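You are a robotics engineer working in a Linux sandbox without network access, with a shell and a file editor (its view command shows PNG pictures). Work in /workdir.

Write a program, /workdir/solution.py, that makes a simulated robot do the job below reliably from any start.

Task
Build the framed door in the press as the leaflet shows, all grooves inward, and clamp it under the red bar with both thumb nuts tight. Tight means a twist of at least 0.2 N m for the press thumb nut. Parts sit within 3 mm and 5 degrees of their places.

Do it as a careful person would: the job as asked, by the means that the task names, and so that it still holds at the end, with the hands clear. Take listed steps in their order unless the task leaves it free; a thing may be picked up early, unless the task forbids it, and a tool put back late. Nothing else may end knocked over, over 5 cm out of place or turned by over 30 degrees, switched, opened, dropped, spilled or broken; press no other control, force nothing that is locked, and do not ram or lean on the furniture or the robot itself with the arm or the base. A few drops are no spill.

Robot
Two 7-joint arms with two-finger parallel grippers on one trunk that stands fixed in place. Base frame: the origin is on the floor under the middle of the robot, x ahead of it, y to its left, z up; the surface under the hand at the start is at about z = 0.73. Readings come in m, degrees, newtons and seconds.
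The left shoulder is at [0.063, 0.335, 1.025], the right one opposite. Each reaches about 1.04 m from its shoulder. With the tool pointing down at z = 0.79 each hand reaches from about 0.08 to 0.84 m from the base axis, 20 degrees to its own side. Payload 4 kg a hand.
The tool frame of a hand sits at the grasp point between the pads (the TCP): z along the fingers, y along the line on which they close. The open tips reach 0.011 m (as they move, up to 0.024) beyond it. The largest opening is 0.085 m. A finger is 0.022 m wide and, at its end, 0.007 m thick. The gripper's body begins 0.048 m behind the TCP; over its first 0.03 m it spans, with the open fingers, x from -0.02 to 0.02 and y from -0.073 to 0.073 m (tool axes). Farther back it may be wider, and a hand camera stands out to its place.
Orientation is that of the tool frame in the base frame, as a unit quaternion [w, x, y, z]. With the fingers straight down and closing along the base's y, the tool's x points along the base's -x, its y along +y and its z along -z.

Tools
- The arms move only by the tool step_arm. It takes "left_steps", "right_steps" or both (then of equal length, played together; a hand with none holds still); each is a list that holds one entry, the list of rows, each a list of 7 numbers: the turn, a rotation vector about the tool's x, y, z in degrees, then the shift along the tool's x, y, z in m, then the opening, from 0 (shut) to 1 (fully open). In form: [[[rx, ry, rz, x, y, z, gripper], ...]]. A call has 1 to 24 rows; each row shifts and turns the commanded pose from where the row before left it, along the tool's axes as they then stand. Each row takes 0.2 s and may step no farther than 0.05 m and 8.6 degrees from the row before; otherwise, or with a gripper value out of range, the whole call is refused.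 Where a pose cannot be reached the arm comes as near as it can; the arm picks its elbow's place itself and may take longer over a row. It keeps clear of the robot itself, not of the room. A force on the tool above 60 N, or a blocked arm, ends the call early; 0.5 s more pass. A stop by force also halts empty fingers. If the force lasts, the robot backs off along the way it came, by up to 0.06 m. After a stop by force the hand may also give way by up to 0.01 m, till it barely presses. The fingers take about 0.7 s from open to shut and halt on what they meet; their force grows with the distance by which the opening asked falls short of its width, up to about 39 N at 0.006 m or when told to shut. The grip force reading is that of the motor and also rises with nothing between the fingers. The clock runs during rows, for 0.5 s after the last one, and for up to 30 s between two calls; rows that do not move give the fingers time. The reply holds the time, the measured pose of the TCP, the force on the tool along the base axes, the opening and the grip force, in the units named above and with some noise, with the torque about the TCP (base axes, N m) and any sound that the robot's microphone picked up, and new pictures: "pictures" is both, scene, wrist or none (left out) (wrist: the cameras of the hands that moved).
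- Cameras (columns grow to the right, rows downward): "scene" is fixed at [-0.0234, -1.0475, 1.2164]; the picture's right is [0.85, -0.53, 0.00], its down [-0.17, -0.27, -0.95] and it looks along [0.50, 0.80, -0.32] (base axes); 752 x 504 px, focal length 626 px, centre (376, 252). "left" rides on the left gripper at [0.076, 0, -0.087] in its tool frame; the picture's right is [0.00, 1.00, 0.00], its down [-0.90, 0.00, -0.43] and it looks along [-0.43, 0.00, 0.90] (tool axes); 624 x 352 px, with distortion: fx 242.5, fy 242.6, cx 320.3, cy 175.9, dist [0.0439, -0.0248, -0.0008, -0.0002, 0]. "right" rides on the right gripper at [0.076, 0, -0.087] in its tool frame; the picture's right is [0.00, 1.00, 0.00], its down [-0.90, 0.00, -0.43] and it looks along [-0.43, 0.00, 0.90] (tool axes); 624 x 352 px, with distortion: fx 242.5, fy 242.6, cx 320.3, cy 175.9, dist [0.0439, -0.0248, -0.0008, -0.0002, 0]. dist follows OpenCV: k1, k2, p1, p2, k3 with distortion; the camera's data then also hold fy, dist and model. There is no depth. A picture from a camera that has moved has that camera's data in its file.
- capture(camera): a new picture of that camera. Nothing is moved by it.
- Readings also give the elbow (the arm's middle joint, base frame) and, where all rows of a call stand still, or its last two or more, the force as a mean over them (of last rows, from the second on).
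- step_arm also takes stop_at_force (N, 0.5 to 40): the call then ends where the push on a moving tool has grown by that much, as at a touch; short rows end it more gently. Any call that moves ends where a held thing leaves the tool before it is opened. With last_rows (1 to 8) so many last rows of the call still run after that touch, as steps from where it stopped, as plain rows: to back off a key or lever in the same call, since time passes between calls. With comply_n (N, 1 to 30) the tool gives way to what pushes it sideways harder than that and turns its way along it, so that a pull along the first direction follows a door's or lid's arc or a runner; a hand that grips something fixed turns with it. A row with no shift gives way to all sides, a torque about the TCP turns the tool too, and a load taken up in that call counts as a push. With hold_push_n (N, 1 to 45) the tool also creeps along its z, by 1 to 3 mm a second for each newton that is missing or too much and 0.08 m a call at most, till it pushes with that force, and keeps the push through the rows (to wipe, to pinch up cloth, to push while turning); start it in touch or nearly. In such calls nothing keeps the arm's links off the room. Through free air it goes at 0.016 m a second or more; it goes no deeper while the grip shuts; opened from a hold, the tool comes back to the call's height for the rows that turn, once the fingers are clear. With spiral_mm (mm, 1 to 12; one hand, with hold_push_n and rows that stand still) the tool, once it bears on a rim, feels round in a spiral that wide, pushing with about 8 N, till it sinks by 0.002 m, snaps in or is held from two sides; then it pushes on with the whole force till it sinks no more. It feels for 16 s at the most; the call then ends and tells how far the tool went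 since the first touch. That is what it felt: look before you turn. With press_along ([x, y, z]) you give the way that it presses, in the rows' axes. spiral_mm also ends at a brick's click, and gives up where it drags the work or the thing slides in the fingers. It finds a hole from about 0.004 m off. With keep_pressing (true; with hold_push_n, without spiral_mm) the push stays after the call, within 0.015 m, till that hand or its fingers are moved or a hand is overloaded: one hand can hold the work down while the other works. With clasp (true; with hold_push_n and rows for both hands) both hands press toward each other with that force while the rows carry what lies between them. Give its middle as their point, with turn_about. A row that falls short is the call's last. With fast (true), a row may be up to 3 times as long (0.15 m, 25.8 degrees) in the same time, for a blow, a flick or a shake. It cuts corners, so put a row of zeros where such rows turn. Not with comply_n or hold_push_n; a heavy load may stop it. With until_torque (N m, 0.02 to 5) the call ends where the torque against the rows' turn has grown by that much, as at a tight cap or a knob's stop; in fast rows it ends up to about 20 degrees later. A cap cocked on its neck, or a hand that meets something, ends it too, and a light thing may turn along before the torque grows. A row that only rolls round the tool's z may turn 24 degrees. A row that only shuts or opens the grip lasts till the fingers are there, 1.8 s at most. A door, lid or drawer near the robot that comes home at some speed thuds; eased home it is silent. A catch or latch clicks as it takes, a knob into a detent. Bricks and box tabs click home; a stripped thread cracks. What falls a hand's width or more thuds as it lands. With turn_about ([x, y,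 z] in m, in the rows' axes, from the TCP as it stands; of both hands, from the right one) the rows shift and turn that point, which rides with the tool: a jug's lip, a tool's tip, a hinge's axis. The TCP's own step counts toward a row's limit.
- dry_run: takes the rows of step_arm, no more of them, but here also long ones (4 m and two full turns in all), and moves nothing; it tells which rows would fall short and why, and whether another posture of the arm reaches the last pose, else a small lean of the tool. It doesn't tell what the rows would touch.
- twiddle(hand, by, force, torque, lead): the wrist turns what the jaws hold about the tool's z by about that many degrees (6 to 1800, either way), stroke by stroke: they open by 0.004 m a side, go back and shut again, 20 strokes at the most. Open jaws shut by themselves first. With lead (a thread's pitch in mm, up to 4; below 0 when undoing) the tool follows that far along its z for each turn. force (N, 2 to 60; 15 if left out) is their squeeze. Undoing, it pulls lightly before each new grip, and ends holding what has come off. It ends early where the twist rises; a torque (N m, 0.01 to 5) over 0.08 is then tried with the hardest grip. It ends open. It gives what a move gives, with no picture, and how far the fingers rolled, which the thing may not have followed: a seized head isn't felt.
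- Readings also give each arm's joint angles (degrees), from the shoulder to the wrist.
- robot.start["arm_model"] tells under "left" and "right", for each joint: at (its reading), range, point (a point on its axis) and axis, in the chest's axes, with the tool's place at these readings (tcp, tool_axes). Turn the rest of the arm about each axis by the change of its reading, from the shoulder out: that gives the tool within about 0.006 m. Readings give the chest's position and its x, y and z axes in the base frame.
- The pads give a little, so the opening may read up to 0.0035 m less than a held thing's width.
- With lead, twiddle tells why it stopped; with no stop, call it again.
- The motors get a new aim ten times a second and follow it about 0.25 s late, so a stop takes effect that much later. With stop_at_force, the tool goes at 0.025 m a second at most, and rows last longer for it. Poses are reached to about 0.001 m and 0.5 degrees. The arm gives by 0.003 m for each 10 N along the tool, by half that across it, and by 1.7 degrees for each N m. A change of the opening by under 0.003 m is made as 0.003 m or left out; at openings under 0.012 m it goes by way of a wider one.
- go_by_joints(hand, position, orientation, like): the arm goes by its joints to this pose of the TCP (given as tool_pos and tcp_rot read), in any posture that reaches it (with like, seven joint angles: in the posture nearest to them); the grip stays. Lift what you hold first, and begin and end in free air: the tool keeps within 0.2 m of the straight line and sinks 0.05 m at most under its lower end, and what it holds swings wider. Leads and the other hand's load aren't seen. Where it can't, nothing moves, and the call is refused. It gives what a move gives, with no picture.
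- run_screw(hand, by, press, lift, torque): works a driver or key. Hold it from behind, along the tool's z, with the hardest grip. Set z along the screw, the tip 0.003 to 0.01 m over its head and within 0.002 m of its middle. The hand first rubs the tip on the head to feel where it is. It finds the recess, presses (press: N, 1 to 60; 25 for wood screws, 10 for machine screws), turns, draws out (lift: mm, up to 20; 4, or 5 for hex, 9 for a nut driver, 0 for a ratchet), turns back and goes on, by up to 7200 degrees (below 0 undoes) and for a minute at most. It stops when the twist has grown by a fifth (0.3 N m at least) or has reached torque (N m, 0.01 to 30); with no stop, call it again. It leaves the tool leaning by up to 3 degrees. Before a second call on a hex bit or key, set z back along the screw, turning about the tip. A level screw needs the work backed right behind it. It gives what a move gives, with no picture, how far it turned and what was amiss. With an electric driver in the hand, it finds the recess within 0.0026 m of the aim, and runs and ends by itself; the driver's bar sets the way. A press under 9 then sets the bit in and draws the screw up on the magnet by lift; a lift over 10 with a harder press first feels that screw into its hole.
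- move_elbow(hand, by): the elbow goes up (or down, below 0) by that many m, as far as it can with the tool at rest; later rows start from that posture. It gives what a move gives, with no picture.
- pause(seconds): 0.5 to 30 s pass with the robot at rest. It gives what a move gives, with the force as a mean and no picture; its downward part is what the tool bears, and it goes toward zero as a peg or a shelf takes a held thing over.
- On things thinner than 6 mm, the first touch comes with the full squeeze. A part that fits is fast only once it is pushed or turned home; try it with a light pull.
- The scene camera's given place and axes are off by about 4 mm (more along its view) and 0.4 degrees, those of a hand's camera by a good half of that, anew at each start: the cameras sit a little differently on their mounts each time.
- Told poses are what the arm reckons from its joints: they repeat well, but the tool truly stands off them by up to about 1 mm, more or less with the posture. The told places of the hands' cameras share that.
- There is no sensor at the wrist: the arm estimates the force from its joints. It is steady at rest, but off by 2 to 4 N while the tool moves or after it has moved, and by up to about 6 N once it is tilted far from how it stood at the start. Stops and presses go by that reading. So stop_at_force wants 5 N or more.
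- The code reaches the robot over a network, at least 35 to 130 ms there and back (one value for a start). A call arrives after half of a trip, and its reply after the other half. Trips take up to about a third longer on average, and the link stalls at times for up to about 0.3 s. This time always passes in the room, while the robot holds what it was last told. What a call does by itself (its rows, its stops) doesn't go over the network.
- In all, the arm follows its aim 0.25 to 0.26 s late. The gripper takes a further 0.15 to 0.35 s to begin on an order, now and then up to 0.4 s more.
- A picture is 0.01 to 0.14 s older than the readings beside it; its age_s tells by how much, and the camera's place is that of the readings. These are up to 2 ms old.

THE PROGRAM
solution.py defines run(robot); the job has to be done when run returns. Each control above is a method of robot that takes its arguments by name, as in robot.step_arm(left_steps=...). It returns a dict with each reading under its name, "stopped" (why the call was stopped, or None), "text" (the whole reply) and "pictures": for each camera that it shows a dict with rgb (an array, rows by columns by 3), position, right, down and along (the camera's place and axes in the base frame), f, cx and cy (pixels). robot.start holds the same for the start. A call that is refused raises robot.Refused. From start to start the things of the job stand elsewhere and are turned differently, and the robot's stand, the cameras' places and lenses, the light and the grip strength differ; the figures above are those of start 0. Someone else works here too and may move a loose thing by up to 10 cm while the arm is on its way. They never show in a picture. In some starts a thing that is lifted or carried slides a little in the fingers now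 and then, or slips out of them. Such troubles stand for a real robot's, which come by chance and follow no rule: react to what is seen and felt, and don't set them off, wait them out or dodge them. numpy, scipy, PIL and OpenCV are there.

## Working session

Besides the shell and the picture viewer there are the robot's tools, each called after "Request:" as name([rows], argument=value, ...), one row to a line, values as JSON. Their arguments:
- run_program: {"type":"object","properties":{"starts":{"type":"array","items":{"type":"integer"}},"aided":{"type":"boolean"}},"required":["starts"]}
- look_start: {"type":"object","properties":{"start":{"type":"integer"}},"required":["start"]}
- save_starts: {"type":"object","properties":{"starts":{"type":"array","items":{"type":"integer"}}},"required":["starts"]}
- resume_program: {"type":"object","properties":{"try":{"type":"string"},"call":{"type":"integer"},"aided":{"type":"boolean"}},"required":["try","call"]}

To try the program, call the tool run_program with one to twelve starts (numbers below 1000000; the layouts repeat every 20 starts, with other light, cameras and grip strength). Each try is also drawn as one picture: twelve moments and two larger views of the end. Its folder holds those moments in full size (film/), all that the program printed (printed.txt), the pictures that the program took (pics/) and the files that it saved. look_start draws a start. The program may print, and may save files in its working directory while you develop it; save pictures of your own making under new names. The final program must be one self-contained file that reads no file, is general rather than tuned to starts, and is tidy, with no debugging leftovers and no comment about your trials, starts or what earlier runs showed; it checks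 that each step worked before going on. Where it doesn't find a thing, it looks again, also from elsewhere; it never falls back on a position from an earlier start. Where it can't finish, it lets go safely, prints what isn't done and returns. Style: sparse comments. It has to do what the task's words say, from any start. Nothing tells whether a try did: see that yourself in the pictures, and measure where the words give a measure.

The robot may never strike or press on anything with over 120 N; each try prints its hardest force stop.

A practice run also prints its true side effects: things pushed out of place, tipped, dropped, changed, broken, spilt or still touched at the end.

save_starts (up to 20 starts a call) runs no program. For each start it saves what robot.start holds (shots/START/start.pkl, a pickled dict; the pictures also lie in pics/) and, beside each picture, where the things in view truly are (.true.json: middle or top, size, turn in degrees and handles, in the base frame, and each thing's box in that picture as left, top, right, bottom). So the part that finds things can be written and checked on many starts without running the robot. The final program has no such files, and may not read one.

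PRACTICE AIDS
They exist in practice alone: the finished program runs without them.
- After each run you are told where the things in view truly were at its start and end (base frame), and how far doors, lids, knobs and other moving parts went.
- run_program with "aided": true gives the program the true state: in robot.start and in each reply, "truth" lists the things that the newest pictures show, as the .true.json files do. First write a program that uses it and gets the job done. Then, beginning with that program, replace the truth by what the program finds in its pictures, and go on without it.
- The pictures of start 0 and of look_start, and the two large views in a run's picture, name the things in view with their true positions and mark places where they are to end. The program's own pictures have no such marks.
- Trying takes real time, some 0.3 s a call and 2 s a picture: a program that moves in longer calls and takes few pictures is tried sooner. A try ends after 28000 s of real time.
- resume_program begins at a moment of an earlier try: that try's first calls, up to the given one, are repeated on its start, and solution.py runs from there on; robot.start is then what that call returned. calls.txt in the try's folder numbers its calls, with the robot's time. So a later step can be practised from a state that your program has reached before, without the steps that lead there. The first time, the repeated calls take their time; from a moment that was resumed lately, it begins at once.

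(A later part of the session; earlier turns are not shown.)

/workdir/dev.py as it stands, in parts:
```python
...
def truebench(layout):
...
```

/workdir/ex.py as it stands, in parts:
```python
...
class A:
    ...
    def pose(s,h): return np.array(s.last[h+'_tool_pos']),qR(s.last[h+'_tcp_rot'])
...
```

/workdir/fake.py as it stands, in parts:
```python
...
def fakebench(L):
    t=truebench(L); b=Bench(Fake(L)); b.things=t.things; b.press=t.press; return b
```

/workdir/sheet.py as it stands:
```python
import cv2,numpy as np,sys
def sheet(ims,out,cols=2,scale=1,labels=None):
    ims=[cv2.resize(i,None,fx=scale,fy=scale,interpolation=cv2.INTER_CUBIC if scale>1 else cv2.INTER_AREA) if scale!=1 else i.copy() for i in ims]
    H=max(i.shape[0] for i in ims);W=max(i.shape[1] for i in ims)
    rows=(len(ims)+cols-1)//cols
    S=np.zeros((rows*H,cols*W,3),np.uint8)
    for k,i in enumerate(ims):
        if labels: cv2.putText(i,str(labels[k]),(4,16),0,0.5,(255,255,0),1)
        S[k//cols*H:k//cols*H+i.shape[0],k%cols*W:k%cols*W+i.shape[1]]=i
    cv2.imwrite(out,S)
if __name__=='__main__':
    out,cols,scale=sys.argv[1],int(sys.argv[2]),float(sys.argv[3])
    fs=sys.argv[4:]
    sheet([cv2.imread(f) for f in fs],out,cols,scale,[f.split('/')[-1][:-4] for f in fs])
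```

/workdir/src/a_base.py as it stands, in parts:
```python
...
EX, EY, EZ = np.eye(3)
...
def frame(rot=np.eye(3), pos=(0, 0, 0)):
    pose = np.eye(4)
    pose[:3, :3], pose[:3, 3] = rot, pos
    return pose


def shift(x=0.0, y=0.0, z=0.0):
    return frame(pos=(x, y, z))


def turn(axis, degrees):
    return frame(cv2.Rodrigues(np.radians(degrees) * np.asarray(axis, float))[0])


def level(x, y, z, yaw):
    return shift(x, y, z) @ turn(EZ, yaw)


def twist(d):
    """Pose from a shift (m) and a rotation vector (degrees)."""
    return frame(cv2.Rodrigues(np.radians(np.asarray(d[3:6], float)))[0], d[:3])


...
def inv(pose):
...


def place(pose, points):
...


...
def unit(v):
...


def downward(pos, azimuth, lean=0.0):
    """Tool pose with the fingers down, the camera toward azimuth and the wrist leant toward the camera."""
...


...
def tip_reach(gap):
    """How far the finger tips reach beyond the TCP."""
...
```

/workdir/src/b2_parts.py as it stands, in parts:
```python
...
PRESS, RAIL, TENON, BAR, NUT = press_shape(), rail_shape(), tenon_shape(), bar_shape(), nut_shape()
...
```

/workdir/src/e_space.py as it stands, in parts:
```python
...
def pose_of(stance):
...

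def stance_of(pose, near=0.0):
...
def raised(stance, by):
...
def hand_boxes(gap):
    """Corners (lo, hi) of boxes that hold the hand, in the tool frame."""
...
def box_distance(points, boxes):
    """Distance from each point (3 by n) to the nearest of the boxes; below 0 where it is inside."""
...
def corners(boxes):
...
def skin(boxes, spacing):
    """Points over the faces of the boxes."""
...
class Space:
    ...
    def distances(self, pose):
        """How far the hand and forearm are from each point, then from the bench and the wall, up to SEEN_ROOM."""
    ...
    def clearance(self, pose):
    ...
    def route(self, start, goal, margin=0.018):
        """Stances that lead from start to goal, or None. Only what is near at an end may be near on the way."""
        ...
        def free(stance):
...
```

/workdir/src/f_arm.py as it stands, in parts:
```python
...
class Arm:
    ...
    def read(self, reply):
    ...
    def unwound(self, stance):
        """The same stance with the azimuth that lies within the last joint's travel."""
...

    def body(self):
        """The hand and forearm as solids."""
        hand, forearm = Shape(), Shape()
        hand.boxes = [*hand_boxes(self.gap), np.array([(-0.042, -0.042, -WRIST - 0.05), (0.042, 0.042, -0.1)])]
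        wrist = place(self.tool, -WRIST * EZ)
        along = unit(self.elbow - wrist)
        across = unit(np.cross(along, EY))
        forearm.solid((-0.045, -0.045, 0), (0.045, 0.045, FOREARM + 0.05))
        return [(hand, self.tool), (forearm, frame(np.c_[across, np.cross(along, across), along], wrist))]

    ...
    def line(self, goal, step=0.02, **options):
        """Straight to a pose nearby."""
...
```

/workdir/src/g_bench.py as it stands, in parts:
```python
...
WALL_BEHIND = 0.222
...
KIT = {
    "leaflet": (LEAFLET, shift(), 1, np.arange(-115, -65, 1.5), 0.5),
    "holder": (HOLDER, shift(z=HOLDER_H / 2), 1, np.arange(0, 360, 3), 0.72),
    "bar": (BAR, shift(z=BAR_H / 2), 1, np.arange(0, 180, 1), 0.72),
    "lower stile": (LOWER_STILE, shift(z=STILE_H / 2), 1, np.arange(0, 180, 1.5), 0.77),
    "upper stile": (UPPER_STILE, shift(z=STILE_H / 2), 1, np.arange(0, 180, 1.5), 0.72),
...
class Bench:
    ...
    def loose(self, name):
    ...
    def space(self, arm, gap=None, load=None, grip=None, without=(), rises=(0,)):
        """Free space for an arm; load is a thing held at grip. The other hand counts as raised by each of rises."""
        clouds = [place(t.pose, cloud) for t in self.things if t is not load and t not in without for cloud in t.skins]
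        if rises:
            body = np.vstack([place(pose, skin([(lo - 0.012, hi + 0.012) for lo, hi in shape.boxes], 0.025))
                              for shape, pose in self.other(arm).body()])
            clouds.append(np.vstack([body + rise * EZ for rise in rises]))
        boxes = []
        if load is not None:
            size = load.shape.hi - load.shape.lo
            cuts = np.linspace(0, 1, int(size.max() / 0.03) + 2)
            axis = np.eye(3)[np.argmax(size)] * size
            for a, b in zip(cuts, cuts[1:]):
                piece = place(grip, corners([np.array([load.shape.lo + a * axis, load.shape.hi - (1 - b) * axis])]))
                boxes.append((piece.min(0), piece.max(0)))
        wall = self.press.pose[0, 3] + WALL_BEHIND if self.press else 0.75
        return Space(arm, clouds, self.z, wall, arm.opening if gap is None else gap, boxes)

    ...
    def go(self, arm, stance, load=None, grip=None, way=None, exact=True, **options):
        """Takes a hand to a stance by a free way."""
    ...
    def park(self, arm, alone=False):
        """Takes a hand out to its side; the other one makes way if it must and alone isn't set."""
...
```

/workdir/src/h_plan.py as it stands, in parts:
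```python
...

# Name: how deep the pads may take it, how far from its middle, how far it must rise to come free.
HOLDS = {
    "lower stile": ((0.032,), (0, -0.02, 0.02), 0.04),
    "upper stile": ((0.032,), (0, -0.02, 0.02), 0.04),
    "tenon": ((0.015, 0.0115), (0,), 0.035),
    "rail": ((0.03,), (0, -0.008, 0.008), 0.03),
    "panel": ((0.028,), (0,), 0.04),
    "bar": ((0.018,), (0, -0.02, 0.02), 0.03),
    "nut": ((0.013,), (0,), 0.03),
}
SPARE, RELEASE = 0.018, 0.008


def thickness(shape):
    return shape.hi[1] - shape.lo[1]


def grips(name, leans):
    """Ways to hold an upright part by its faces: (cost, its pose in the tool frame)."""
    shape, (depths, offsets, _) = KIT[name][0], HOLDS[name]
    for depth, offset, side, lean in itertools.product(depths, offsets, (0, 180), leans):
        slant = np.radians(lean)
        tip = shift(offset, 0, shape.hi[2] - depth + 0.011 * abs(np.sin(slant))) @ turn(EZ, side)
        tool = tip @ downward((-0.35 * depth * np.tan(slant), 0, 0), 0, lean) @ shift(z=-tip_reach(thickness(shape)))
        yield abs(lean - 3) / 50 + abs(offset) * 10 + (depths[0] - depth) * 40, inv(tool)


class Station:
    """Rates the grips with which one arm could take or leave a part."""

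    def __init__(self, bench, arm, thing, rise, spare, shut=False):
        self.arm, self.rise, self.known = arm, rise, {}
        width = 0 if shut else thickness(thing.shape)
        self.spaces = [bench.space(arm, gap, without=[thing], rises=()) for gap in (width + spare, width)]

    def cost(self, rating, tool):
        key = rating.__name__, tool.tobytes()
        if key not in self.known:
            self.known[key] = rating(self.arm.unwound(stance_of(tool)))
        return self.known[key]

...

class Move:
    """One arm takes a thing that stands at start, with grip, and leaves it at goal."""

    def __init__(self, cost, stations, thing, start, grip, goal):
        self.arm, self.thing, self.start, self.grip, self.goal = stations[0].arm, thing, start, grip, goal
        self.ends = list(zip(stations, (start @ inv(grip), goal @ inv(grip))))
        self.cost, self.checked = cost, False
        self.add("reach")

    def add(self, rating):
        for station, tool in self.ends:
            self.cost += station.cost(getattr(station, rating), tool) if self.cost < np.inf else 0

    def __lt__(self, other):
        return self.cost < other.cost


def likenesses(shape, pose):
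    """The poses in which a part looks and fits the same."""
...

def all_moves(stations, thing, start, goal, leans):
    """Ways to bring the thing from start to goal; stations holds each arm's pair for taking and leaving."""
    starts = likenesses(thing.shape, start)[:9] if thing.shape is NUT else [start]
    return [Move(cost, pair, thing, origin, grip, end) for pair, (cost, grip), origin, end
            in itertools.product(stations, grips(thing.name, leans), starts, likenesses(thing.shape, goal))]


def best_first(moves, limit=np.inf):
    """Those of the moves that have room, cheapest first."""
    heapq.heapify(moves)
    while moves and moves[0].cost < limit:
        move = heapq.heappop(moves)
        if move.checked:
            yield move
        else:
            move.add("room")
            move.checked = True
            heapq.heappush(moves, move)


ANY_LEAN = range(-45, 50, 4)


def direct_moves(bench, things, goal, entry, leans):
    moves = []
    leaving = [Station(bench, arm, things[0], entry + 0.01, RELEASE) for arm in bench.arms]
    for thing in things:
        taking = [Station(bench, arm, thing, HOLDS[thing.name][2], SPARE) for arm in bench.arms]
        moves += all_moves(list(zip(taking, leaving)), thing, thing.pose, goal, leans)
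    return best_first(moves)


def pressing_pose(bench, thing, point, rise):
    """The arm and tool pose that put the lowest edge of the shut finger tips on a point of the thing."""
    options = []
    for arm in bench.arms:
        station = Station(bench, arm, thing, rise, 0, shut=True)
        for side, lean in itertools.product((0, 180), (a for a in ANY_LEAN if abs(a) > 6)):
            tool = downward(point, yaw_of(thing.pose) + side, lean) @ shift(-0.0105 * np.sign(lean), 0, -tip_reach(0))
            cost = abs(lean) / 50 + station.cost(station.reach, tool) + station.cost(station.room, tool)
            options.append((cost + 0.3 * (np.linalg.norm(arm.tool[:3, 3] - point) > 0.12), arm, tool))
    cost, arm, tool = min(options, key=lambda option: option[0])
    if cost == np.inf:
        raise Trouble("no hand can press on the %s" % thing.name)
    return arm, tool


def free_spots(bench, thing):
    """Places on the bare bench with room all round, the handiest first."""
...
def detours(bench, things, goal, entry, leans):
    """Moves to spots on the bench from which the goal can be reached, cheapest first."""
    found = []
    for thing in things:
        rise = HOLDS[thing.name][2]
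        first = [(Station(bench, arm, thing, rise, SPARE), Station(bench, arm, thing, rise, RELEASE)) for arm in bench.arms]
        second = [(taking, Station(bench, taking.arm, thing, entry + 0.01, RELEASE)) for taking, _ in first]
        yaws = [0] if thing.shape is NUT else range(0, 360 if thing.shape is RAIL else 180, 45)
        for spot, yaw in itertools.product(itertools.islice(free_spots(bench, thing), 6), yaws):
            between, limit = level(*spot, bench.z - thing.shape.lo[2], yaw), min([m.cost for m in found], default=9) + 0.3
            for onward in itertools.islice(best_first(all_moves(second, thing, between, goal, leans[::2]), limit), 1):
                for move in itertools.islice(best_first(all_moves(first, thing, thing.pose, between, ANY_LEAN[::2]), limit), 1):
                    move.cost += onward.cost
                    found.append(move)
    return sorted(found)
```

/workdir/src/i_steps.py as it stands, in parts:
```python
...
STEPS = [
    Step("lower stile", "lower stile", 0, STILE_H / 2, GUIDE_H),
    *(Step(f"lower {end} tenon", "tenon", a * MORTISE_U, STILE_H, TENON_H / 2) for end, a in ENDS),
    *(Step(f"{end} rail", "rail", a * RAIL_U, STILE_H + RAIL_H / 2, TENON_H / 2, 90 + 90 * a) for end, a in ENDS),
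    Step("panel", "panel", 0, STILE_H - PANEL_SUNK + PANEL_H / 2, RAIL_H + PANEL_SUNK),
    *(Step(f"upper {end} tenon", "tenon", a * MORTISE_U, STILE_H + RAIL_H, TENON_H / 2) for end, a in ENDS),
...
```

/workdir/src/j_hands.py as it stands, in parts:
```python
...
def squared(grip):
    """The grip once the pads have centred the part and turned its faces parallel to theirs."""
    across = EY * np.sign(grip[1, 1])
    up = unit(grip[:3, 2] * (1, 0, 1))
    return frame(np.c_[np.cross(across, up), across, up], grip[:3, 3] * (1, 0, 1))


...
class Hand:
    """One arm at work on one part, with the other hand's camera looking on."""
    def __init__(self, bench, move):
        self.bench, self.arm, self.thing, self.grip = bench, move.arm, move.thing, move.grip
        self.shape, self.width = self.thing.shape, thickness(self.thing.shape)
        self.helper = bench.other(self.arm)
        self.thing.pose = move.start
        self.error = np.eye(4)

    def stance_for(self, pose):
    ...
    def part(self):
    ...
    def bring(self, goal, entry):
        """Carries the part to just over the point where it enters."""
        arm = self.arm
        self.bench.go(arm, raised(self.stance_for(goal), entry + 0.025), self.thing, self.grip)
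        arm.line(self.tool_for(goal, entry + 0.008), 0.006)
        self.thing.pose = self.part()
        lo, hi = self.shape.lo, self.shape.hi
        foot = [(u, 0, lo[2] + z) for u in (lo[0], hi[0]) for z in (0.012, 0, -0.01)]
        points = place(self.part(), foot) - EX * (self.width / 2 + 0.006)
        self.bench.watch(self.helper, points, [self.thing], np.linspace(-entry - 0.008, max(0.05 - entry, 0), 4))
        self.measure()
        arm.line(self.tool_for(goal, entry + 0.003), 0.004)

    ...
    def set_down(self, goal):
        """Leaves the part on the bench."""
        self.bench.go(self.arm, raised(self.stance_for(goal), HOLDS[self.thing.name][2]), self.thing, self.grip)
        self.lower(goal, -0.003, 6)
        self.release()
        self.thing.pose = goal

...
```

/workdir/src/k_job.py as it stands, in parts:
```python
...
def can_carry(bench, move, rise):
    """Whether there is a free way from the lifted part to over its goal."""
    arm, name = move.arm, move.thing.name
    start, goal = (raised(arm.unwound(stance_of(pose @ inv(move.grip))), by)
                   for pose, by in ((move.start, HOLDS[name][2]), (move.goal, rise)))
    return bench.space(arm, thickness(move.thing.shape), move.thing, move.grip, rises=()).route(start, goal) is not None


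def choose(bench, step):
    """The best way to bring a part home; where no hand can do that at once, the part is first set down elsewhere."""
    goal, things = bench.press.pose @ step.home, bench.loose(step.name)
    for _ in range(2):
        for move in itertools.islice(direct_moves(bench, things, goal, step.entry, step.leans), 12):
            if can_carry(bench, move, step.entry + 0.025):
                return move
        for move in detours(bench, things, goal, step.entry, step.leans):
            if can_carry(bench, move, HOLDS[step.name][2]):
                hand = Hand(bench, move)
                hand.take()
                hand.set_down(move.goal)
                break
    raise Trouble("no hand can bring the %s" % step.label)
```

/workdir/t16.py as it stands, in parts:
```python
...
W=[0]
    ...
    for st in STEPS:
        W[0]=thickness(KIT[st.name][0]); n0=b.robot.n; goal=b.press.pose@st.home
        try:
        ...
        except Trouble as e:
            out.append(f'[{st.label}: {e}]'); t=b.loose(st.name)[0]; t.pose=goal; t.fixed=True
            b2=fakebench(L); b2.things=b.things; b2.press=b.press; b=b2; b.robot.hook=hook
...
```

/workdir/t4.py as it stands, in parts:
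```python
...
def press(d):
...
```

```bash
cd /workdir && sed -i 's/        if rises:/        if len(rises):/' src/g_bench.py && cat > par.sh <<'E'
export OPENBLAS_NUM_THREADS=1
timeout 560 python $1 0 > o1.txt 2>&1 &
timeout 560 python $1 1 > o2.txt 2>&1
wait; cat o1.txt o2.txt
E
bash par.sh t16.py
```

```text
0 [ 0.48 -0.18] 10 207 l:L3/0.0 t:R11/0.7 t:L11/0.7 r:R15/0.2 [left rail: no hand can bring the left rail] p:R3/0.0 t:R3/0.7 t:R3/0.7 u:L19/0.6 [red bar: no hand can bring the red bar] n:R-0/1.2 n:L0/1.2
2 [ 0.48 -0.03] 10 1542 l:L3/0.0 t:L11/0.7 t:L11/0.7 r:R11/0.2 r:L11/0.7 p:R3/0.0 t:L3/0.7 t:L3/0.7 u:L3/0.2 b:L3/1.1 n:R0/1.2 nD:L0/1.2
4 [ 0.63 -0.08] 12 0 l:R3/0.0 t:R11/0.7 t:L11/0.7 r:L35/0.7 r:L3/0.3 p:R3/0.1 t:R27/1.0/NOWATCH t:L11/0.7 u:R3/0.2 b:R3/1.1 n:R0/1.2 [left nut: no hand can bring the left nut]
6 [ 0.58 -0.08] 10 1457 l:L3/0.0 t:R11/0.7 t:L11/0.7 r:L27/0.5 r:L11/0.2 p:R3/0.0 t:R11/0.7 t:L3/0.7 u:R3/0.2 b:R3/1.1 n:R-0/1.2 nD:L-0/1.2
8 [ 0.53 -0.13] 7 1366 l:L3/0.2 t:L19/0.8 t:L11/0.7 r:R15/0.2 r:R3/0.3 p:R3/0.0 t:R3/0.7 t:L3/0.7 u:R3/0.7 b:R3/1.1 n:R0/1.2 n:L-0/1.2
10 [ 0.63 -0.08] 10 309 l:R3/0.0 t:L31/1.1 t:L11/0.7 r:L35/0.7 r:L3/0.3 p:R7/0.4 t:L39/1.2 t:L11/0.7 u:R3/0.9 [red bar: no hand can bring the red bar] n:R-0/1.2 nD:L-0/1.3
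12 [ 0.48 -0.18] 7 1404 l:L3/0.1 t:R11/0.7 t:L11/0.7 r:R11/0.2 r:R11/0.2 p:R3/0.0 t:R3/0.7 t:L3/0.7 u:R19/0.5 b:R3/1.1 n:R-0/1.2 n:R0/1.2
14 [ 0.48 -0.13] 7 0 l:L3/0.0 t:L11/0.7 t:L11/0.7 r:L15/0.2 r:L3/0.3 p:R3/0.0 t:R3/0.7 t:L3/0.7 u:L-1/0.3 b:R3/1.1 n:R-0/1.2 [left nut: no free way for the left hand]
16 [ 0.48 -0.03] 8 1458 l:L3/0.0 t:R11/0.7 t:L11/0.7 r:L11/0.2 r:L11/0.2 p:R3/0.0 t:L3/0.7 t:L3/0.7 u:L3/0.3 b:L3/1.1 n:R-0/1.2 n:L-0/1.2
18 [ 0.63 -0.13] 12 408 l:R3/0.0 t:R11/1.3 t:L11/1.2 r:L43/1.0 r:L3/0.3 p:R3/0.0 t:R-13/0.8 t:L11/0.7 u:R3/0.2 [red bar: no hand can bring the red bar] nD:R-0/1.2 nD:L-0/1.7
1 [ 0.53 -0.18] 7 242 l:R3/0.0 t:R11/0.7 t:L19/0.9 r:R11/0.2 r:L11/0.2 p:R3/0.0 t:R3/0.7 t:L3/0.7 u:R3/0.2 [red bar: no hand can bring the red bar] n:R-0/1.2 n:R-0/1.2
3 [ 0.48 -0.03] 8 1400 l:R-5/0.2 t:L11/0.7 t:L11/0.7 r:R11/0.2 r:L11/0.2 p:R3/0.0 t:L3/0.7 t:L3/0.7 u:L3/0.2 b:L3/1.1 n:R0/1.2 n:R0/1.6
5 [ 0.48 -0.18] 8 1452 l:L19/0.5 t:R11/0.7 t:R11/0.7 r:R11/0.3 r:L-21/0.8 p:R3/0.0 t:R3/0.7 t:L3/0.7 u:L-5/0.4 b:R3/1.1 n:R-0/1.2 n:R-0/1.2
7 [ 0.58 -0.13] 6 201 l:R3/0.0 t:R11/0.7 t:L11/0.7 r:L31/0.6 r:L11/0.3 p:R3/0.0 t:R15/0.8 t:L3/0.7 u:R3/0.2 [red bar: no hand can bring the red bar] n:R-0/1.2 n:R0/1.8
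9 [ 0.64 -0.13] 13 908 l:R3/0.0 t:R11/0.7 t:R11/0.7 rD:R11/0.2 [left rail: no hand can bring the left rail] p:R3/0.0 t:R3/0.7 t:L11/0.7 u:R3/0.2 b:R3/1.1 n:R-0/1.2 nD:L0/1.7
11 [ 0.63 -0.18] 7 0 l:R3/0.0 t:R11/0.7 t:R23/1.0 r:R3/0.9 r:R43/0.9 p:R3/0.1 t:R3/0.7 t:L15/0.8 u:R3/0.2 b:R3/1.1 n:R-0/1.2 [left nut: no hand can bring the left nut]
13 [ 0.59 -0.08] 9 295 l:L3/0.0 t:R11/0.7 t:L11/0.7 r:R11/0.2 r:L11/0.2 p:R3/0.0 t:R15/0.8 t:L3/0.7 u:R3/0.2 [red bar: no hand can bring the red bar] n:R0/1.2 nD:L0/1.2
15 [ 0.48 -0.08] 7 1492 l:R11/0.4 t:L15/0.7 t:R23/0.9 r:R15/0.2 r:L11/0.2 p:R3/0.0 t:R3/0.7 t:L3/0.7 u:L3/1.0 b:L3/1.1 n:R-0/1.2 n:L0/1.2
17 [ 0.48 -0.03] 7 1359 l:L3/0.0 t:L11/0.7 t:L11/0.7 r:L11/0.2 r:L11/0.2 p:R3/0.0 t:L3/0.7 t:L3/0.7 u:L3/0.2 b:L3/1.1 n:R0/1.2 n:R0/2.2
19 [ 0.58 -0.13] 6 1405 l:R3/0.0 t:R11/0.7 t:R11/0.7 r:R15/0.2 r:R3/0.3 p:R3/0.0 t:R11/0.7 t:L3/0.7 u:R3/0.2 b:R3/1.1 n:R0/1.2 n:R0/1.9
```

```bash
cd /workdir && cat > mapd.py <<'E'
def mapd(b,k=500,title=''):
    im=np.full((int(.62*k),int(1.3*k),3),255,np.uint8); P=lambda p: np.stack([(0.6-p[...,1])*k,(0.87-p[...,0])*k],-1)
    for t in b.things:
        for lo,hi in (t.shape.boxes if t.name in('press',) else [(t.shape.lo,t.shape.hi)]):
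            c=place(t.pose,corners([np.array([lo,hi])])); cv2.polylines(im,[cv2.convexHull(np.round(P(c)).astype(np.int32))],True,{'bar':(0,0,255),'nut':(0,160,200),'press':(200,0,0),'rail':(0,140,0)}.get(t.name,(60,60,60)),1)
    w=int((0.87-b.press.pose[0,3]-WALL_BEHIND)*k); cv2.line(im,(0,w),(2000,w),(150,150,150)); cv2.putText(im,title,(5,300),0,.6,(0,0,0)); return im
E
python - <<'E'
exec(open('dev.py').read()); exec(open('mapd.py').read())
sheet([mapd(truebench(L),title=str(L)) for L in (0,1,4,7,9,10,11,13)],'v/a.png',2,1)
E
```

```text
(no output)
```

View /workdir/v/a.png

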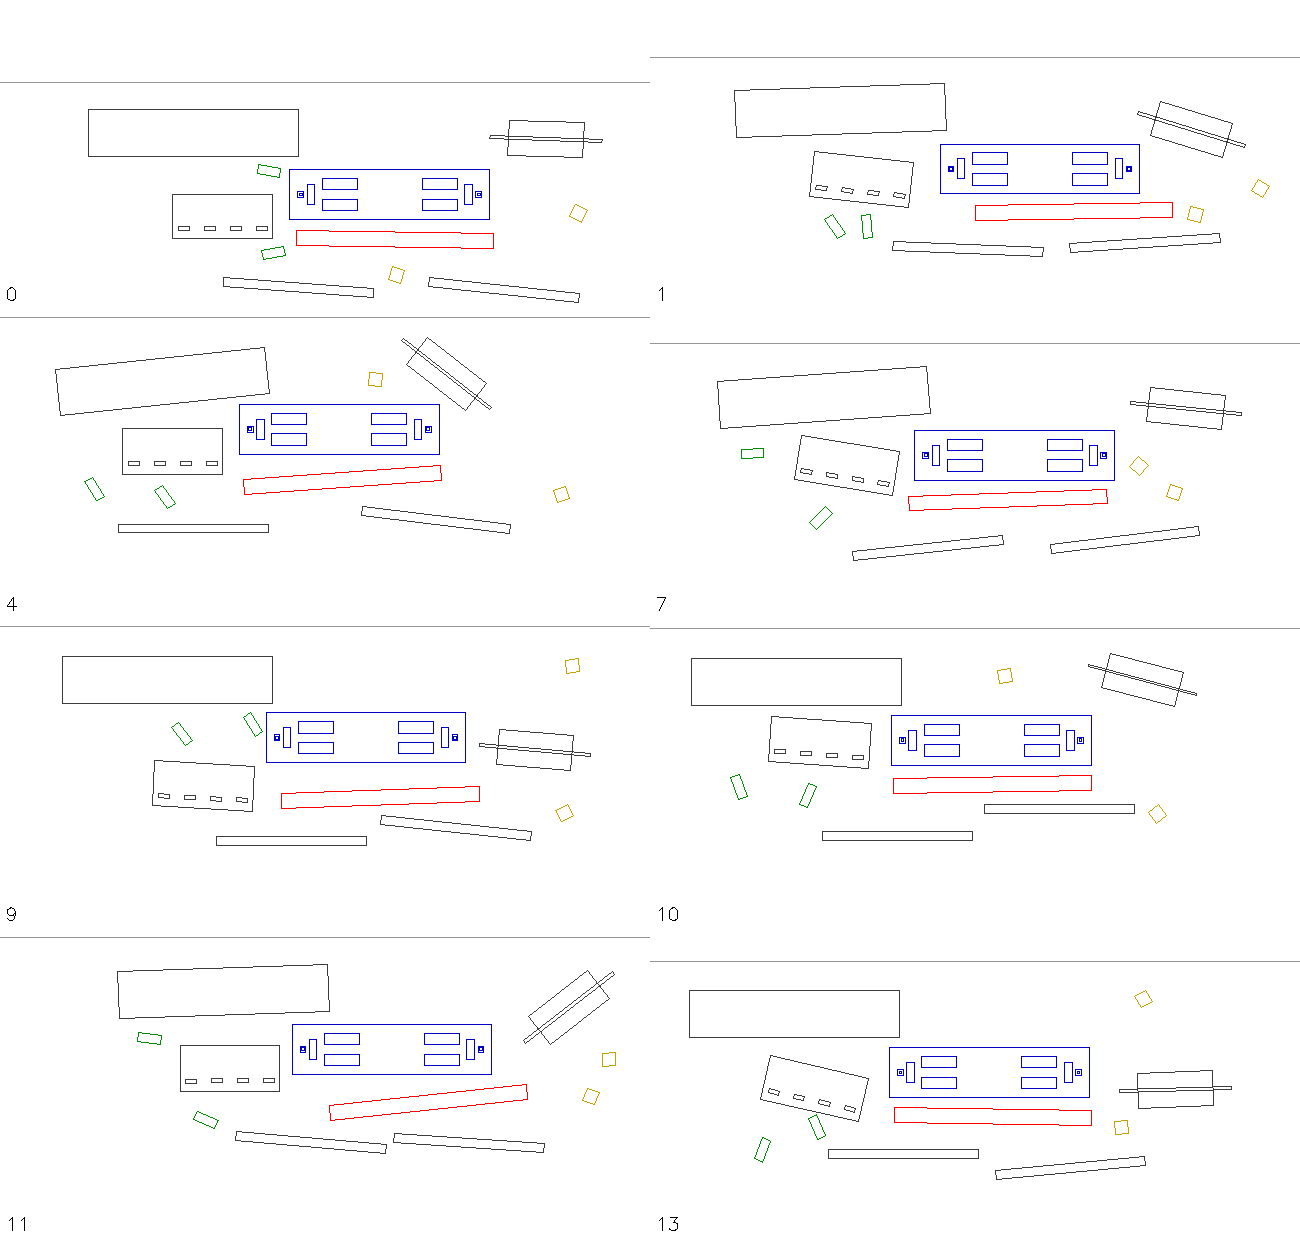

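```bash
cd /workdir && cat > t17.py <<'E'
exec(open('fake.py').read())
def upto(L,n):
    b=fakebench(L)
    for a in b.arms: b.park(a)
    for st in STEPS[:n]:
        g=b.press.pose@st.home; ms=list(itertools.islice(direct_moves(b,b.loose(st.name),g,st.entry,st.leans),1)); t=ms[0].thing if ms else b.loose(st.name)[0]; t.pose=g; t.fixed=True
    return b
def why(b,thing,arm,stance,gap):
    names=[t.name+str(i) for t in b.things if t is not thing for i,c in enumerate(t.skins)]+['floor','wall']
    sp=b.space(arm,gap,without=[thing],rises=()); d=sp.distances(pose_of(stance)); o=np.argsort(d); seen={}
    for i in o[:200]:
        if d[i]<.012: seen.setdefault(names[sp.owners[i]],round(float(d[i])*1e3,1))
    return seen
if __name__=='__main__':
  for L in (0,1,7,10,13,18):
    b=upto(L,9); t=b.loose('bar')[0]; st=STEPS[9]; g=b.press.pose@st.home
    ms=list(itertools.islice(direct_moves(b,[t],g,st.entry,st.leans),3))
    c,grip=min(grips('bar',[3]),key=lambda x:x[0]); a=b.arms[1]
    print(L,len(ms),(t.pose[:2,3]-b.press.pose[:2,3]).round(3),why(b,t,a,a.unwound(stance_of(t.pose@inv(grip))),.0476))
E
python t17.py
```

```text
0 0 [-0.09 -0.01] {'press0': 2.4, 'floor': 6.3}
1 0 [-0.085 -0.068] {'press0': -2.5, 'press2': 2.9, 'floor': 6.3, 'lower stile0': 7.7}
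7 0 [-0.089  0.013] {'press0': 1.7, 'floor': 6.3, 'lower stile0': 11.7}
10 0 [-0.088 -0.002] {'press0': 0.8, 'floor': 6.3, 'lower stile0': 11.0}
13 0 [-0.088 -0.007] {'press0': 0.3, 'floor': 6.3, 'lower stile0': 10.7}
18 0 [-0.089 -0.122] {'press0': 1.0, 'press2': 2.7, 'floor': 6.3, 'rail0': 11.3, 'lower stile0': 11.3}
```

```bash
cd /workdir && python - <<'E'
s=open('src/h_plan.py').read()
a=s.index('# Name: how deep'); b=s.index('class Move:')
s=s[:a]+'''# Name: how deep the pads may take it, how far from its middle, how far it must rise to come free.
HOLDS = {
    "lower stile": ((0.032,), (0, -0.02, 0.02), 0.04),
    "upper stile": ((0.032,), (0, -0.02, 0.02), 0.04),
    "tenon": ((0.015, 0.0115), (0,), 0.035),
    "rail": ((0.03, 0.02), (0, -0.008, 0.008), 0.03),
    "panel": ((0.028,), (0,), 0.04),
    "bar": ((0.018, 0.013, 0.009), (0, -0.02, 0.02), 0.03),
    "nut": ((0.013,), (0,), 0.03),
}
SPARE, RELEASE, WIDEST = 0.011, 0.008, 0.06
ANY_LEAN = range(-49, 50, 4)


def up_axis(pose):
    return int(np.argmax(np.abs(pose[2, :3])))


def width_in(shape, grip):
    return float((shape.hi - shape.lo)[np.argmax(np.abs(grip[1, :3]))])


def grips(thing, rest, across, leans):
    """Ways to hold a thing that rests so, with the fingers closing along its axis across: (cost, pose in the tool frame)."""
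    size, up = thing.shape.hi - thing.shape.lo, up_axis(rest)
    along = 3 - up - across
    depths, offsets, _ = HOLDS[thing.name]
    if up != 2:
        depths, offsets = [min(size[up] - 0.0035, 0.03)], min(size[along] / 4, 0.02) * np.array([0, -1, 1])
    over = level(*rest[:3, 3], np.degrees(np.arctan2(rest[1, along], rest[0, along])))
    body = hand_boxes(0)[:5]
    for depth, offset, side, lean in itertools.product(depths, offsets, (0, 180), leans):
        slant = np.radians(lean)
        tip = over @ shift(offset, 0, size[up] / 2 - depth + 0.011 * abs(np.sin(slant))) @ turn(EZ, side)
        grip = inv(tip @ downward((-0.35 * depth * np.tan(slant), 0, 0), 0, lean) @ shift(z=-tip_reach(size[across]))) @ rest
        if box_distance(place(grip, thing.skin[::3]).T, body).min() > 0.004:
            yield abs(lean - 3) / 50 + abs(offset) * 10 + (depths[0] - depth) * 40 + 0.3 * (across != 1), grip


class Station:
    """Rates the grips with which one arm could take or leave a part."""

    def __init__(self, bench, arm, thing, rise, spare):
        self.bench, self.arm, self.thing, self.rise, self.spare = bench, arm, thing, rise, spare
        self.known, self.spaces = {}, {}

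    def cost(self, rating, tool, width):
        key = rating.__name__, tool.tobytes()
        if key not in self.known:
            self.known[key] = rating(self.arm.unwound(stance_of(tool)), width)
        return self.known[key]

    def reach(self, stance, _):
        ease = min(self.arm.ease(stance), self.arm.ease(raised(stance, self.rise)))
        return np.inf if ease < 0.001 or abs(stance[4]) > 55 else 0.7 * max(1 - ease / 0.03, 0)

    def room(self, stance, width):
        room, wide = 1.0, width + self.spare
        for gap, height in ((wide, 0), (width, 0), (wide, self.rise / 2), (wide, self.rise)):
            if gap not in self.spaces:
                self.spaces[gap] = self.bench.space(self.arm, gap, without=[self.thing], rises=())
            room = min(room, self.spaces[gap].clearance(pose_of(raised(stance, height))))
            if room < 0.003:
                return np.inf
        return max(1 - room / 0.012, 0)


'''+s[b:]
s=s.replace('''        self.cost, self.checked = cost, False
''','''        self.cost, self.checked, self.width = cost, False, width_in(thing.shape, grip)
''').replace("station.cost(getattr(station, rating), tool) if","station.cost(getattr(station, rating), tool, self.width) if")
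a=s.index('def all_moves'); b=s.index('def best_first')
s=s[:a]+'''def all_moves(stations, thing, start, goal, leans, axes=(1,)):
    """Ways to bring the thing from start to goal; stations holds each arm's pair for taking and leaving."""
    size = thing.shape.hi - thing.shape.lo
    starts = likenesses(thing.shape, start)[:9] if thing.shape is NUT and up_axis(start) == 2 else [start]
    lower = min(start, goal, key=lambda pose: size[up_axis(pose)])
    holds = [hold for across in axes if size[across] < WIDEST and across not in (up_axis(start), up_axis(goal))
             for hold in grips(thing, lower, across, leans)]
    return [Move(cost, pair, thing, origin, grip, end) for pair, (cost, grip), origin, end
            in itertools.product(stations, holds, starts, likenesses(thing.shape, goal))]


'''+s[b:]
s=s.replace('''ANY_LEAN = range(-45, 50, 4)


''','')
s=s.replace("Station(bench, arm, things[0], entry + 0.01, RELEASE)","Station(bench, arm, things[0], entry + 0.012, RELEASE)")
s=s.replace("Station(bench, arm, thing, HOLDS[thing.name][2], SPARE)","Station(bench, arm, thing, HOLDS[thing.name][2] + 0.015, SPARE)")
s=s.replace("station = Station(bench, arm, thing, rise, 0, shut=True)","station = Station(bench, arm, thing, rise, 0)").replace("station.cost(station.reach, tool) + station.cost(station.room, tool)","station.cost(station.reach, tool, 0) + station.cost(station.room, tool, 0)")
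s=s.replace("rise = HOLDS[thing.name][2]\n        first","rise = HOLDS[thing.name][2] + 0.015\n        first").replace("entry + 0.01, RELEASE)) for taking","entry + 0.012, RELEASE)) for taking")
s=s.replace("between, ANY_LEAN[::2]), limit)","between, ANY_LEAN[::2], (0, 1)), limit)")
open('src/h_plan.py','w').write(s)
s=open('src/j_hands.py').read()
s=s.replace("self.shape, self.width = self.thing.shape, thickness(self.thing.shape)","self.shape, self.width = self.thing.shape, move.width")
s=s.replace('''        self.bench.go(arm, raised(self.stance_for(goal), entry + 0.025), self.thing, self.grip)
''','''        self.bench.go(arm, arm.over(self.stance_for(goal), entry + 0.012), self.thing, self.grip)
''')
open('src/j_hands.py','w').write(s)
s=open('src/f_arm.py').read()
s=s.replace('''    def body(self):''','''    def over(self, stance, rise):
        """The stance raised by rise, and by a little more if the arm reaches that."""
        higher = raised(stance, rise + 0.013)
        return higher if self.ease(higher) > 0 else raised(stance, rise)

    def body(self):''')
open('src/f_arm.py','w').write(s)
s=open('src/k_job.py').read()
s=s.replace('''    start, goal = (raised(arm.unwound(stance_of(pose @ inv(move.grip))), by)
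                   for pose, by in ((move.start, HOLDS[name][2]), (move.goal, rise)))
    return bench.space(arm, thickness(move.thing.shape), move.thing, move.grip, rises=()).route(start, goal) is not None
''','''    start, goal = (arm.unwound(stance_of(pose @ inv(move.grip))) for pose in (move.start, move.goal))
    space = bench.space(arm, move.width, move.thing, move.grip, rises=())
    return space.route(raised(start, HOLDS[name][2]), arm.over(goal, rise)) is not None
''').replace("step.entry + 0.025","step.entry + 0.012")
open('src/k_job.py','w').write(s)
s=open('src/j_hands.py').read()
s=s.replace("self.bench.go(self.arm, raised(self.stance_for(goal), HOLDS[self.thing.name][2]), self.thing, self.grip)","self.bench.go(self.arm, self.arm.over(self.stance_for(goal), HOLDS[self.thing.name][2]), self.thing, self.grip)")
s=s.replace('''    across = EY * np.sign(grip[1, 1])
    up = unit(grip[:3, 2] * (1, 0, 1))
    return frame(np.c_[np.cross(across, up), across, up], grip[:3, 3] * (1, 0, 1))
''','''    across = grip[:3, np.argmax(np.abs(grip[1, :3]))]
    twisting = np.degrees(np.cross(across, EY * np.sign(across[1])))
    return frame(twist([0, 0, 0, *twisting])[:3, :3] @ grip[:3, :3], grip[:3, 3] * (1, 0, 1))
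''')
open('src/j_hands.py','w').write(s)
s=open('t16.py').read()
s=s.replace("W[0]=thickness(KIT[st.name][0]); ","").replace("W=[0]\n","W=[0]\n_hi=Hand.__init__\ndef hi(s,b,m): _hi(s,b,m); W[0]=m.width\nHand.__init__=hi\n")
s=s.replace("            out.append(f'[{st.label}: {e}]');","            if len(sys.argv)>2: import traceback; traceback.print_exc()\n            out.append(f'[{st.label}: {e}]');")
open('t16.py','w').write(s)
E
bash par.sh t16.py
```

```text
0 [ 0.48 -0.18] 17 1543 l:L3/0.0 t:R11/0.7 t:L11/0.7 r:R11/0.2 rD:L11/0.2 p:R3/0.0 t:R3/0.7 t:R3/0.7 u:L19/0.6 b:R3/0.8 n:R0/1.2 n:L0/1.2
2 [ 0.48 -0.03] 15 1532 l:L3/0.0 t:R11/0.7 t:L11/0.7 r:L11/0.2 r:L11/0.7 p:R3/0.0 t:L3/0.7 t:L3/0.7 u:L3/0.2 b:R3/0.4 n:R0/1.2 nD:L0/1.2
4 [ 0.63 -0.08] 20 0 l:R3/0.0 t:R11/0.7 t:L11/0.7 r:L35/0.6 r:L7/0.3 p:R3/0.1 t:R27/1.0/NOWATCH t:L3/0.7 u:R3/0.2 b:R3/0.4 n:R0/1.2 [left nut: no hand can bring the left nut]
6 [ 0.58 -0.08] 14 1530 l:L3/0.0 t:R11/0.7 t:L11/0.7 r:L23/0.5 r:L11/0.2 p:R3/0.0 t:R23/1.0 t:L3/0.7 u:R3/0.2 b:R3/0.4 n:R-0/1.2 nD:L0/1.2
8 [ 0.53 -0.13] 8 1392 l:R3/0.2 t:L19/0.8 t:L11/0.7 r:R11/0.2 r:R3/0.3 p:R3/0.0 t:R3/0.7 t:L3/0.7 u:R3/0.5 b:R3/0.4 n:R-0/1.2 n:L0/1.2
10 [ 0.63 -0.08] 13 1434 l:R3/0.0 t:L31/1.1 t:L11/0.7 r:L35/0.6 r:L7/0.3 p:R7/0.4 t:L39/1.2 t:L3/0.7 u:R3/0.6 b:R3/0.9 n:R0/1.2 nD:L0/1.2
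12 [ 0.48 -0.18] 8 1411 l:L3/0.0 t:R11/0.7 t:L11/0.7 r:R11/0.2 r:L11/0.2 p:R3/0.0 t:R3/0.7 t:L3/0.7 u:R19/0.5 b:R3/0.4 n:R-0/1.2 n:R0/1.2
14 [ 0.48 -0.13] 8 0 l:L3/0.0 t:L11/0.7 t:L11/0.7 r:L15/0.2 r:L3/0.3 p:R3/0.0 t:R3/0.7 t:L3/0.7 u:L-1/0.3 b:R3/0.4 n:R-0/1.2 [left nut: no free way for the left hand]
16 [ 0.48 -0.03] 8 1383 l:L3/0.0 t:L11/0.7 t:L11/0.7 r:L11/0.2 r:L11/0.2 p:R3/0.0 t:L3/0.7 t:L3/0.7 u:L3/0.2 b:R3/0.4 n:R0/1.2 n:L-0/1.2
18 [ 0.63 -0.13] 23 1629 l:R3/0.0 t:R11/1.3 t:L11/1.1 r:L43/0.9 r:L3/0.3 p:R3/0.0 t:R23/1.0 t:L11/0.7 u:R3/0.2 b:R3/0.9 nD:R0/1.2 nD:L0/1.5
1 [ 0.53 -0.18] 9 1415 l:R3/0.0 t:R11/0.7 t:L19/0.9 r:R11/0.2 r:L11/0.2 p:R3/0.0 t:R3/0.7 t:L3/0.7 u:R3/0.2 b:R7/1.4 n:R0/1.2 n:R-0/1.2
3 [ 0.48 -0.03] 9 1423 l:R-5/0.2 t:L11/0.7 t:L11/0.7 r:R11/0.2 r:L11/0.2 p:R3/0.0 t:L3/0.7 t:L3/0.7 u:L3/0.2 b:R3/0.4 n:R0/1.2 n:R0/1.5
5 [ 0.48 -0.18] 9 1394 l:R19/0.5 t:R11/0.7 t:L11/0.7 r:R11/0.3 r:L-25/0.6 p:R3/0.0 t:R3/0.7 t:L3/0.7 u:L-5/0.4 b:R3/0.4 n:R0/1.2 n:R0/1.2
7 [ 0.58 -0.13] 8 1393 l:R3/0.0 t:R11/0.7 t:L11/0.7 r:L31/0.6 r:L11/0.2 p:R3/0.0 t:R15/0.8 t:L3/0.7 u:R3/0.2 b:R3/0.8 n:R0/1.2 n:R-0/1.6
9 [ 0.64 -0.13] 27 1675 l:R3/0.0 t:R11/0.7 t:R11/0.7 rD:R11/0.2 rD:R11/0.2 p:R3/0.0 t:R3/0.7 t:L11/0.7 u:R3/0.2 b:R3/0.4 n:R-0/1.2 nD:L0/1.6
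11 [ 0.63 -0.18] 8 1413 l:R3/0.0 t:R11/0.7 t:R23/1.0 r:R3/0.9 r:L11/0.9 p:R3/0.1 t:R3/0.7 t:L15/0.8 u:R3/0.2 b:R3/0.4 n:R-0/1.2 n:R0/1.8
13 [ 0.59 -0.08] 14 1535 l:L3/0.0 t:R11/0.7 t:L11/0.7 r:R11/0.2 r:L11/0.2 p:R3/0.0 t:R15/0.8 t:L3/0.7 u:R3/0.2 b:R3/1.0 n:R0/1.2 nD:L-0/1.2
15 [ 0.48 -0.08] 8 1472 l:R11/0.4 t:L15/0.7 t:R23/0.9 r:R11/0.2 r:L11/0.2 p:R3/0.0 t:R3/0.7 t:L3/0.7 u:L3/1.0 b:R3/0.4 n:R-0/1.2 n:L0/1.2
17 [ 0.48 -0.03] 8 1349 l:L3/0.0 t:L11/0.7 t:L11/0.7 r:L11/0.2 r:L11/0.2 p:R3/0.0 t:L3/0.7 t:L3/0.7 u:L3/0.2 b:R3/0.4 n:R0/1.2 n:R-0/2.1
19 [ 0.58 -0.13] 7 1336 l:R3/0.0 t:R11/0.7 t:L11/0.7 r:R15/0.2 r:R3/0.3 p:R3/0.0 t:R3/0.7 t:L3/0.7 u:R3/0.2 b:R3/0.4 n:R0/1.2 n:R0/1.8
```

```bash
cd /workdir && python t16.py 14 14 2>&1 | grep -v '\^\|~~' | head -12; cat > t18.py <<'E'
__name__='x'; exec(open('t17.py').read())
b=upto(4,11); t=b.loose('nut')[0]; print(t.pose[:3,3])
for a in b.arms:
  S=Station(b,a,t,.045,SPARE); n=0
  for p in likenesses(NUT,t.pose)[:9]:
    for c,g in grips(t,p,1,ANY_LEAN[::2]):
        s=a.unwound(stance_of(p@inv(g)))
        if S.reach(s,.026)<9:
            n+=1
            if S.room(s,.026)<9: print(a.name,s[3:].round(),round(S.reach(s,.026),2),round(S.room(s,.026),2))
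  print(a.name,n)
print([s.round(2) for s in itertools.islice(free_spots(b,t),6)])
print([(m.arm.name,m.goal[:2,3].round(2),can_carry(b,m,.03)) for m in detours(b,[t],b.press.pose@STEPS[11].home,STEPS[11].entry,[0])])
E
python t18.py | tail -20
```

```text
Traceback (most recent call last):
  File "/workdir/t16.py", line 20, in <module>
    h=Hand(b,m); h.take(); h.bring(m.goal,st.entry); far=np.linalg.norm(h.helper.tool[:3,3]-goal[:3,3])
  File "/workdir/src/j_hands.py", line 50, in take
    bench.go(arm, raised(self.stance_for(thing.pose), rise + 0.015), look=True)
  File "/workdir/src/g_bench.py", line 80, in go
    raise Trouble("no free way for the %s hand" % arm.name)
Trouble: no free way for the left hand
14 [ 0.48 -0.13] 9 0 l:L3/0.0 t:L11/0.7 t:L11/0.7 r:L15/0.2 r:L3/0.3 p:R3/0.0 t:R3/0.7 t:L3/0.7 u:L-1/0.3 b:R3/0.4 n:R-0/1.2 [left nut: no free way for the left hand]
Traceback (most recent call last):
  File "/workdir/t16.py", line 20, in <module>
    h=Hand(b,m); h.take(); h.bring(m.goal,st.entry); far=np.linalg.norm(h.helper.tool[:3,3]-goal[:3,3])
right [-54.  -1.] 0.11 0.58
right [-54.   7.] 0.5 0.58
right [126.  -9.] 0.61 0.58
right [-34.  -9.] 0.0 0.58
right [-34.  -1.] 0.07 0.58
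right [-14.  -9.] 0.0 0.58
right [-14.  -1.] 0.04 0.58
right [ 6. -9.] 0.0 0.58
right [ 6. -1.] 0.03 0.58
right [26. -9.] 0.0 0.58
right [26. -1.] 0.03 0.58
right [46. -9.] 0.0 0.58
right [46. -1.] 0.05 0.58
right [ 66. -17.] 0.0 0.58
right [66. -9.] 0.0 0.58
right [66. -1.] 0.08 0.58
right [-114.   -1.] 0.24 0.58
right 134
[array([ 0.44, -0.01]), array([0.44, 0.07]), array([0.5 , 0.03]), array([ 0.44, -0.09]), array([ 0.5 , -0.05]), array([ 0.5 , -0.13])]
[('right', array([ 0.44, -0.01]), False), ('right', array([0.44, 0.07]), False), ('right', array([0.5 , 0.03]), False), ('right', array([ 0.44, -0.09]), False), ('right', array([ 0.5 , -0.05]), False), ('right', array([ 0.5 , -0.13]), False)]
```

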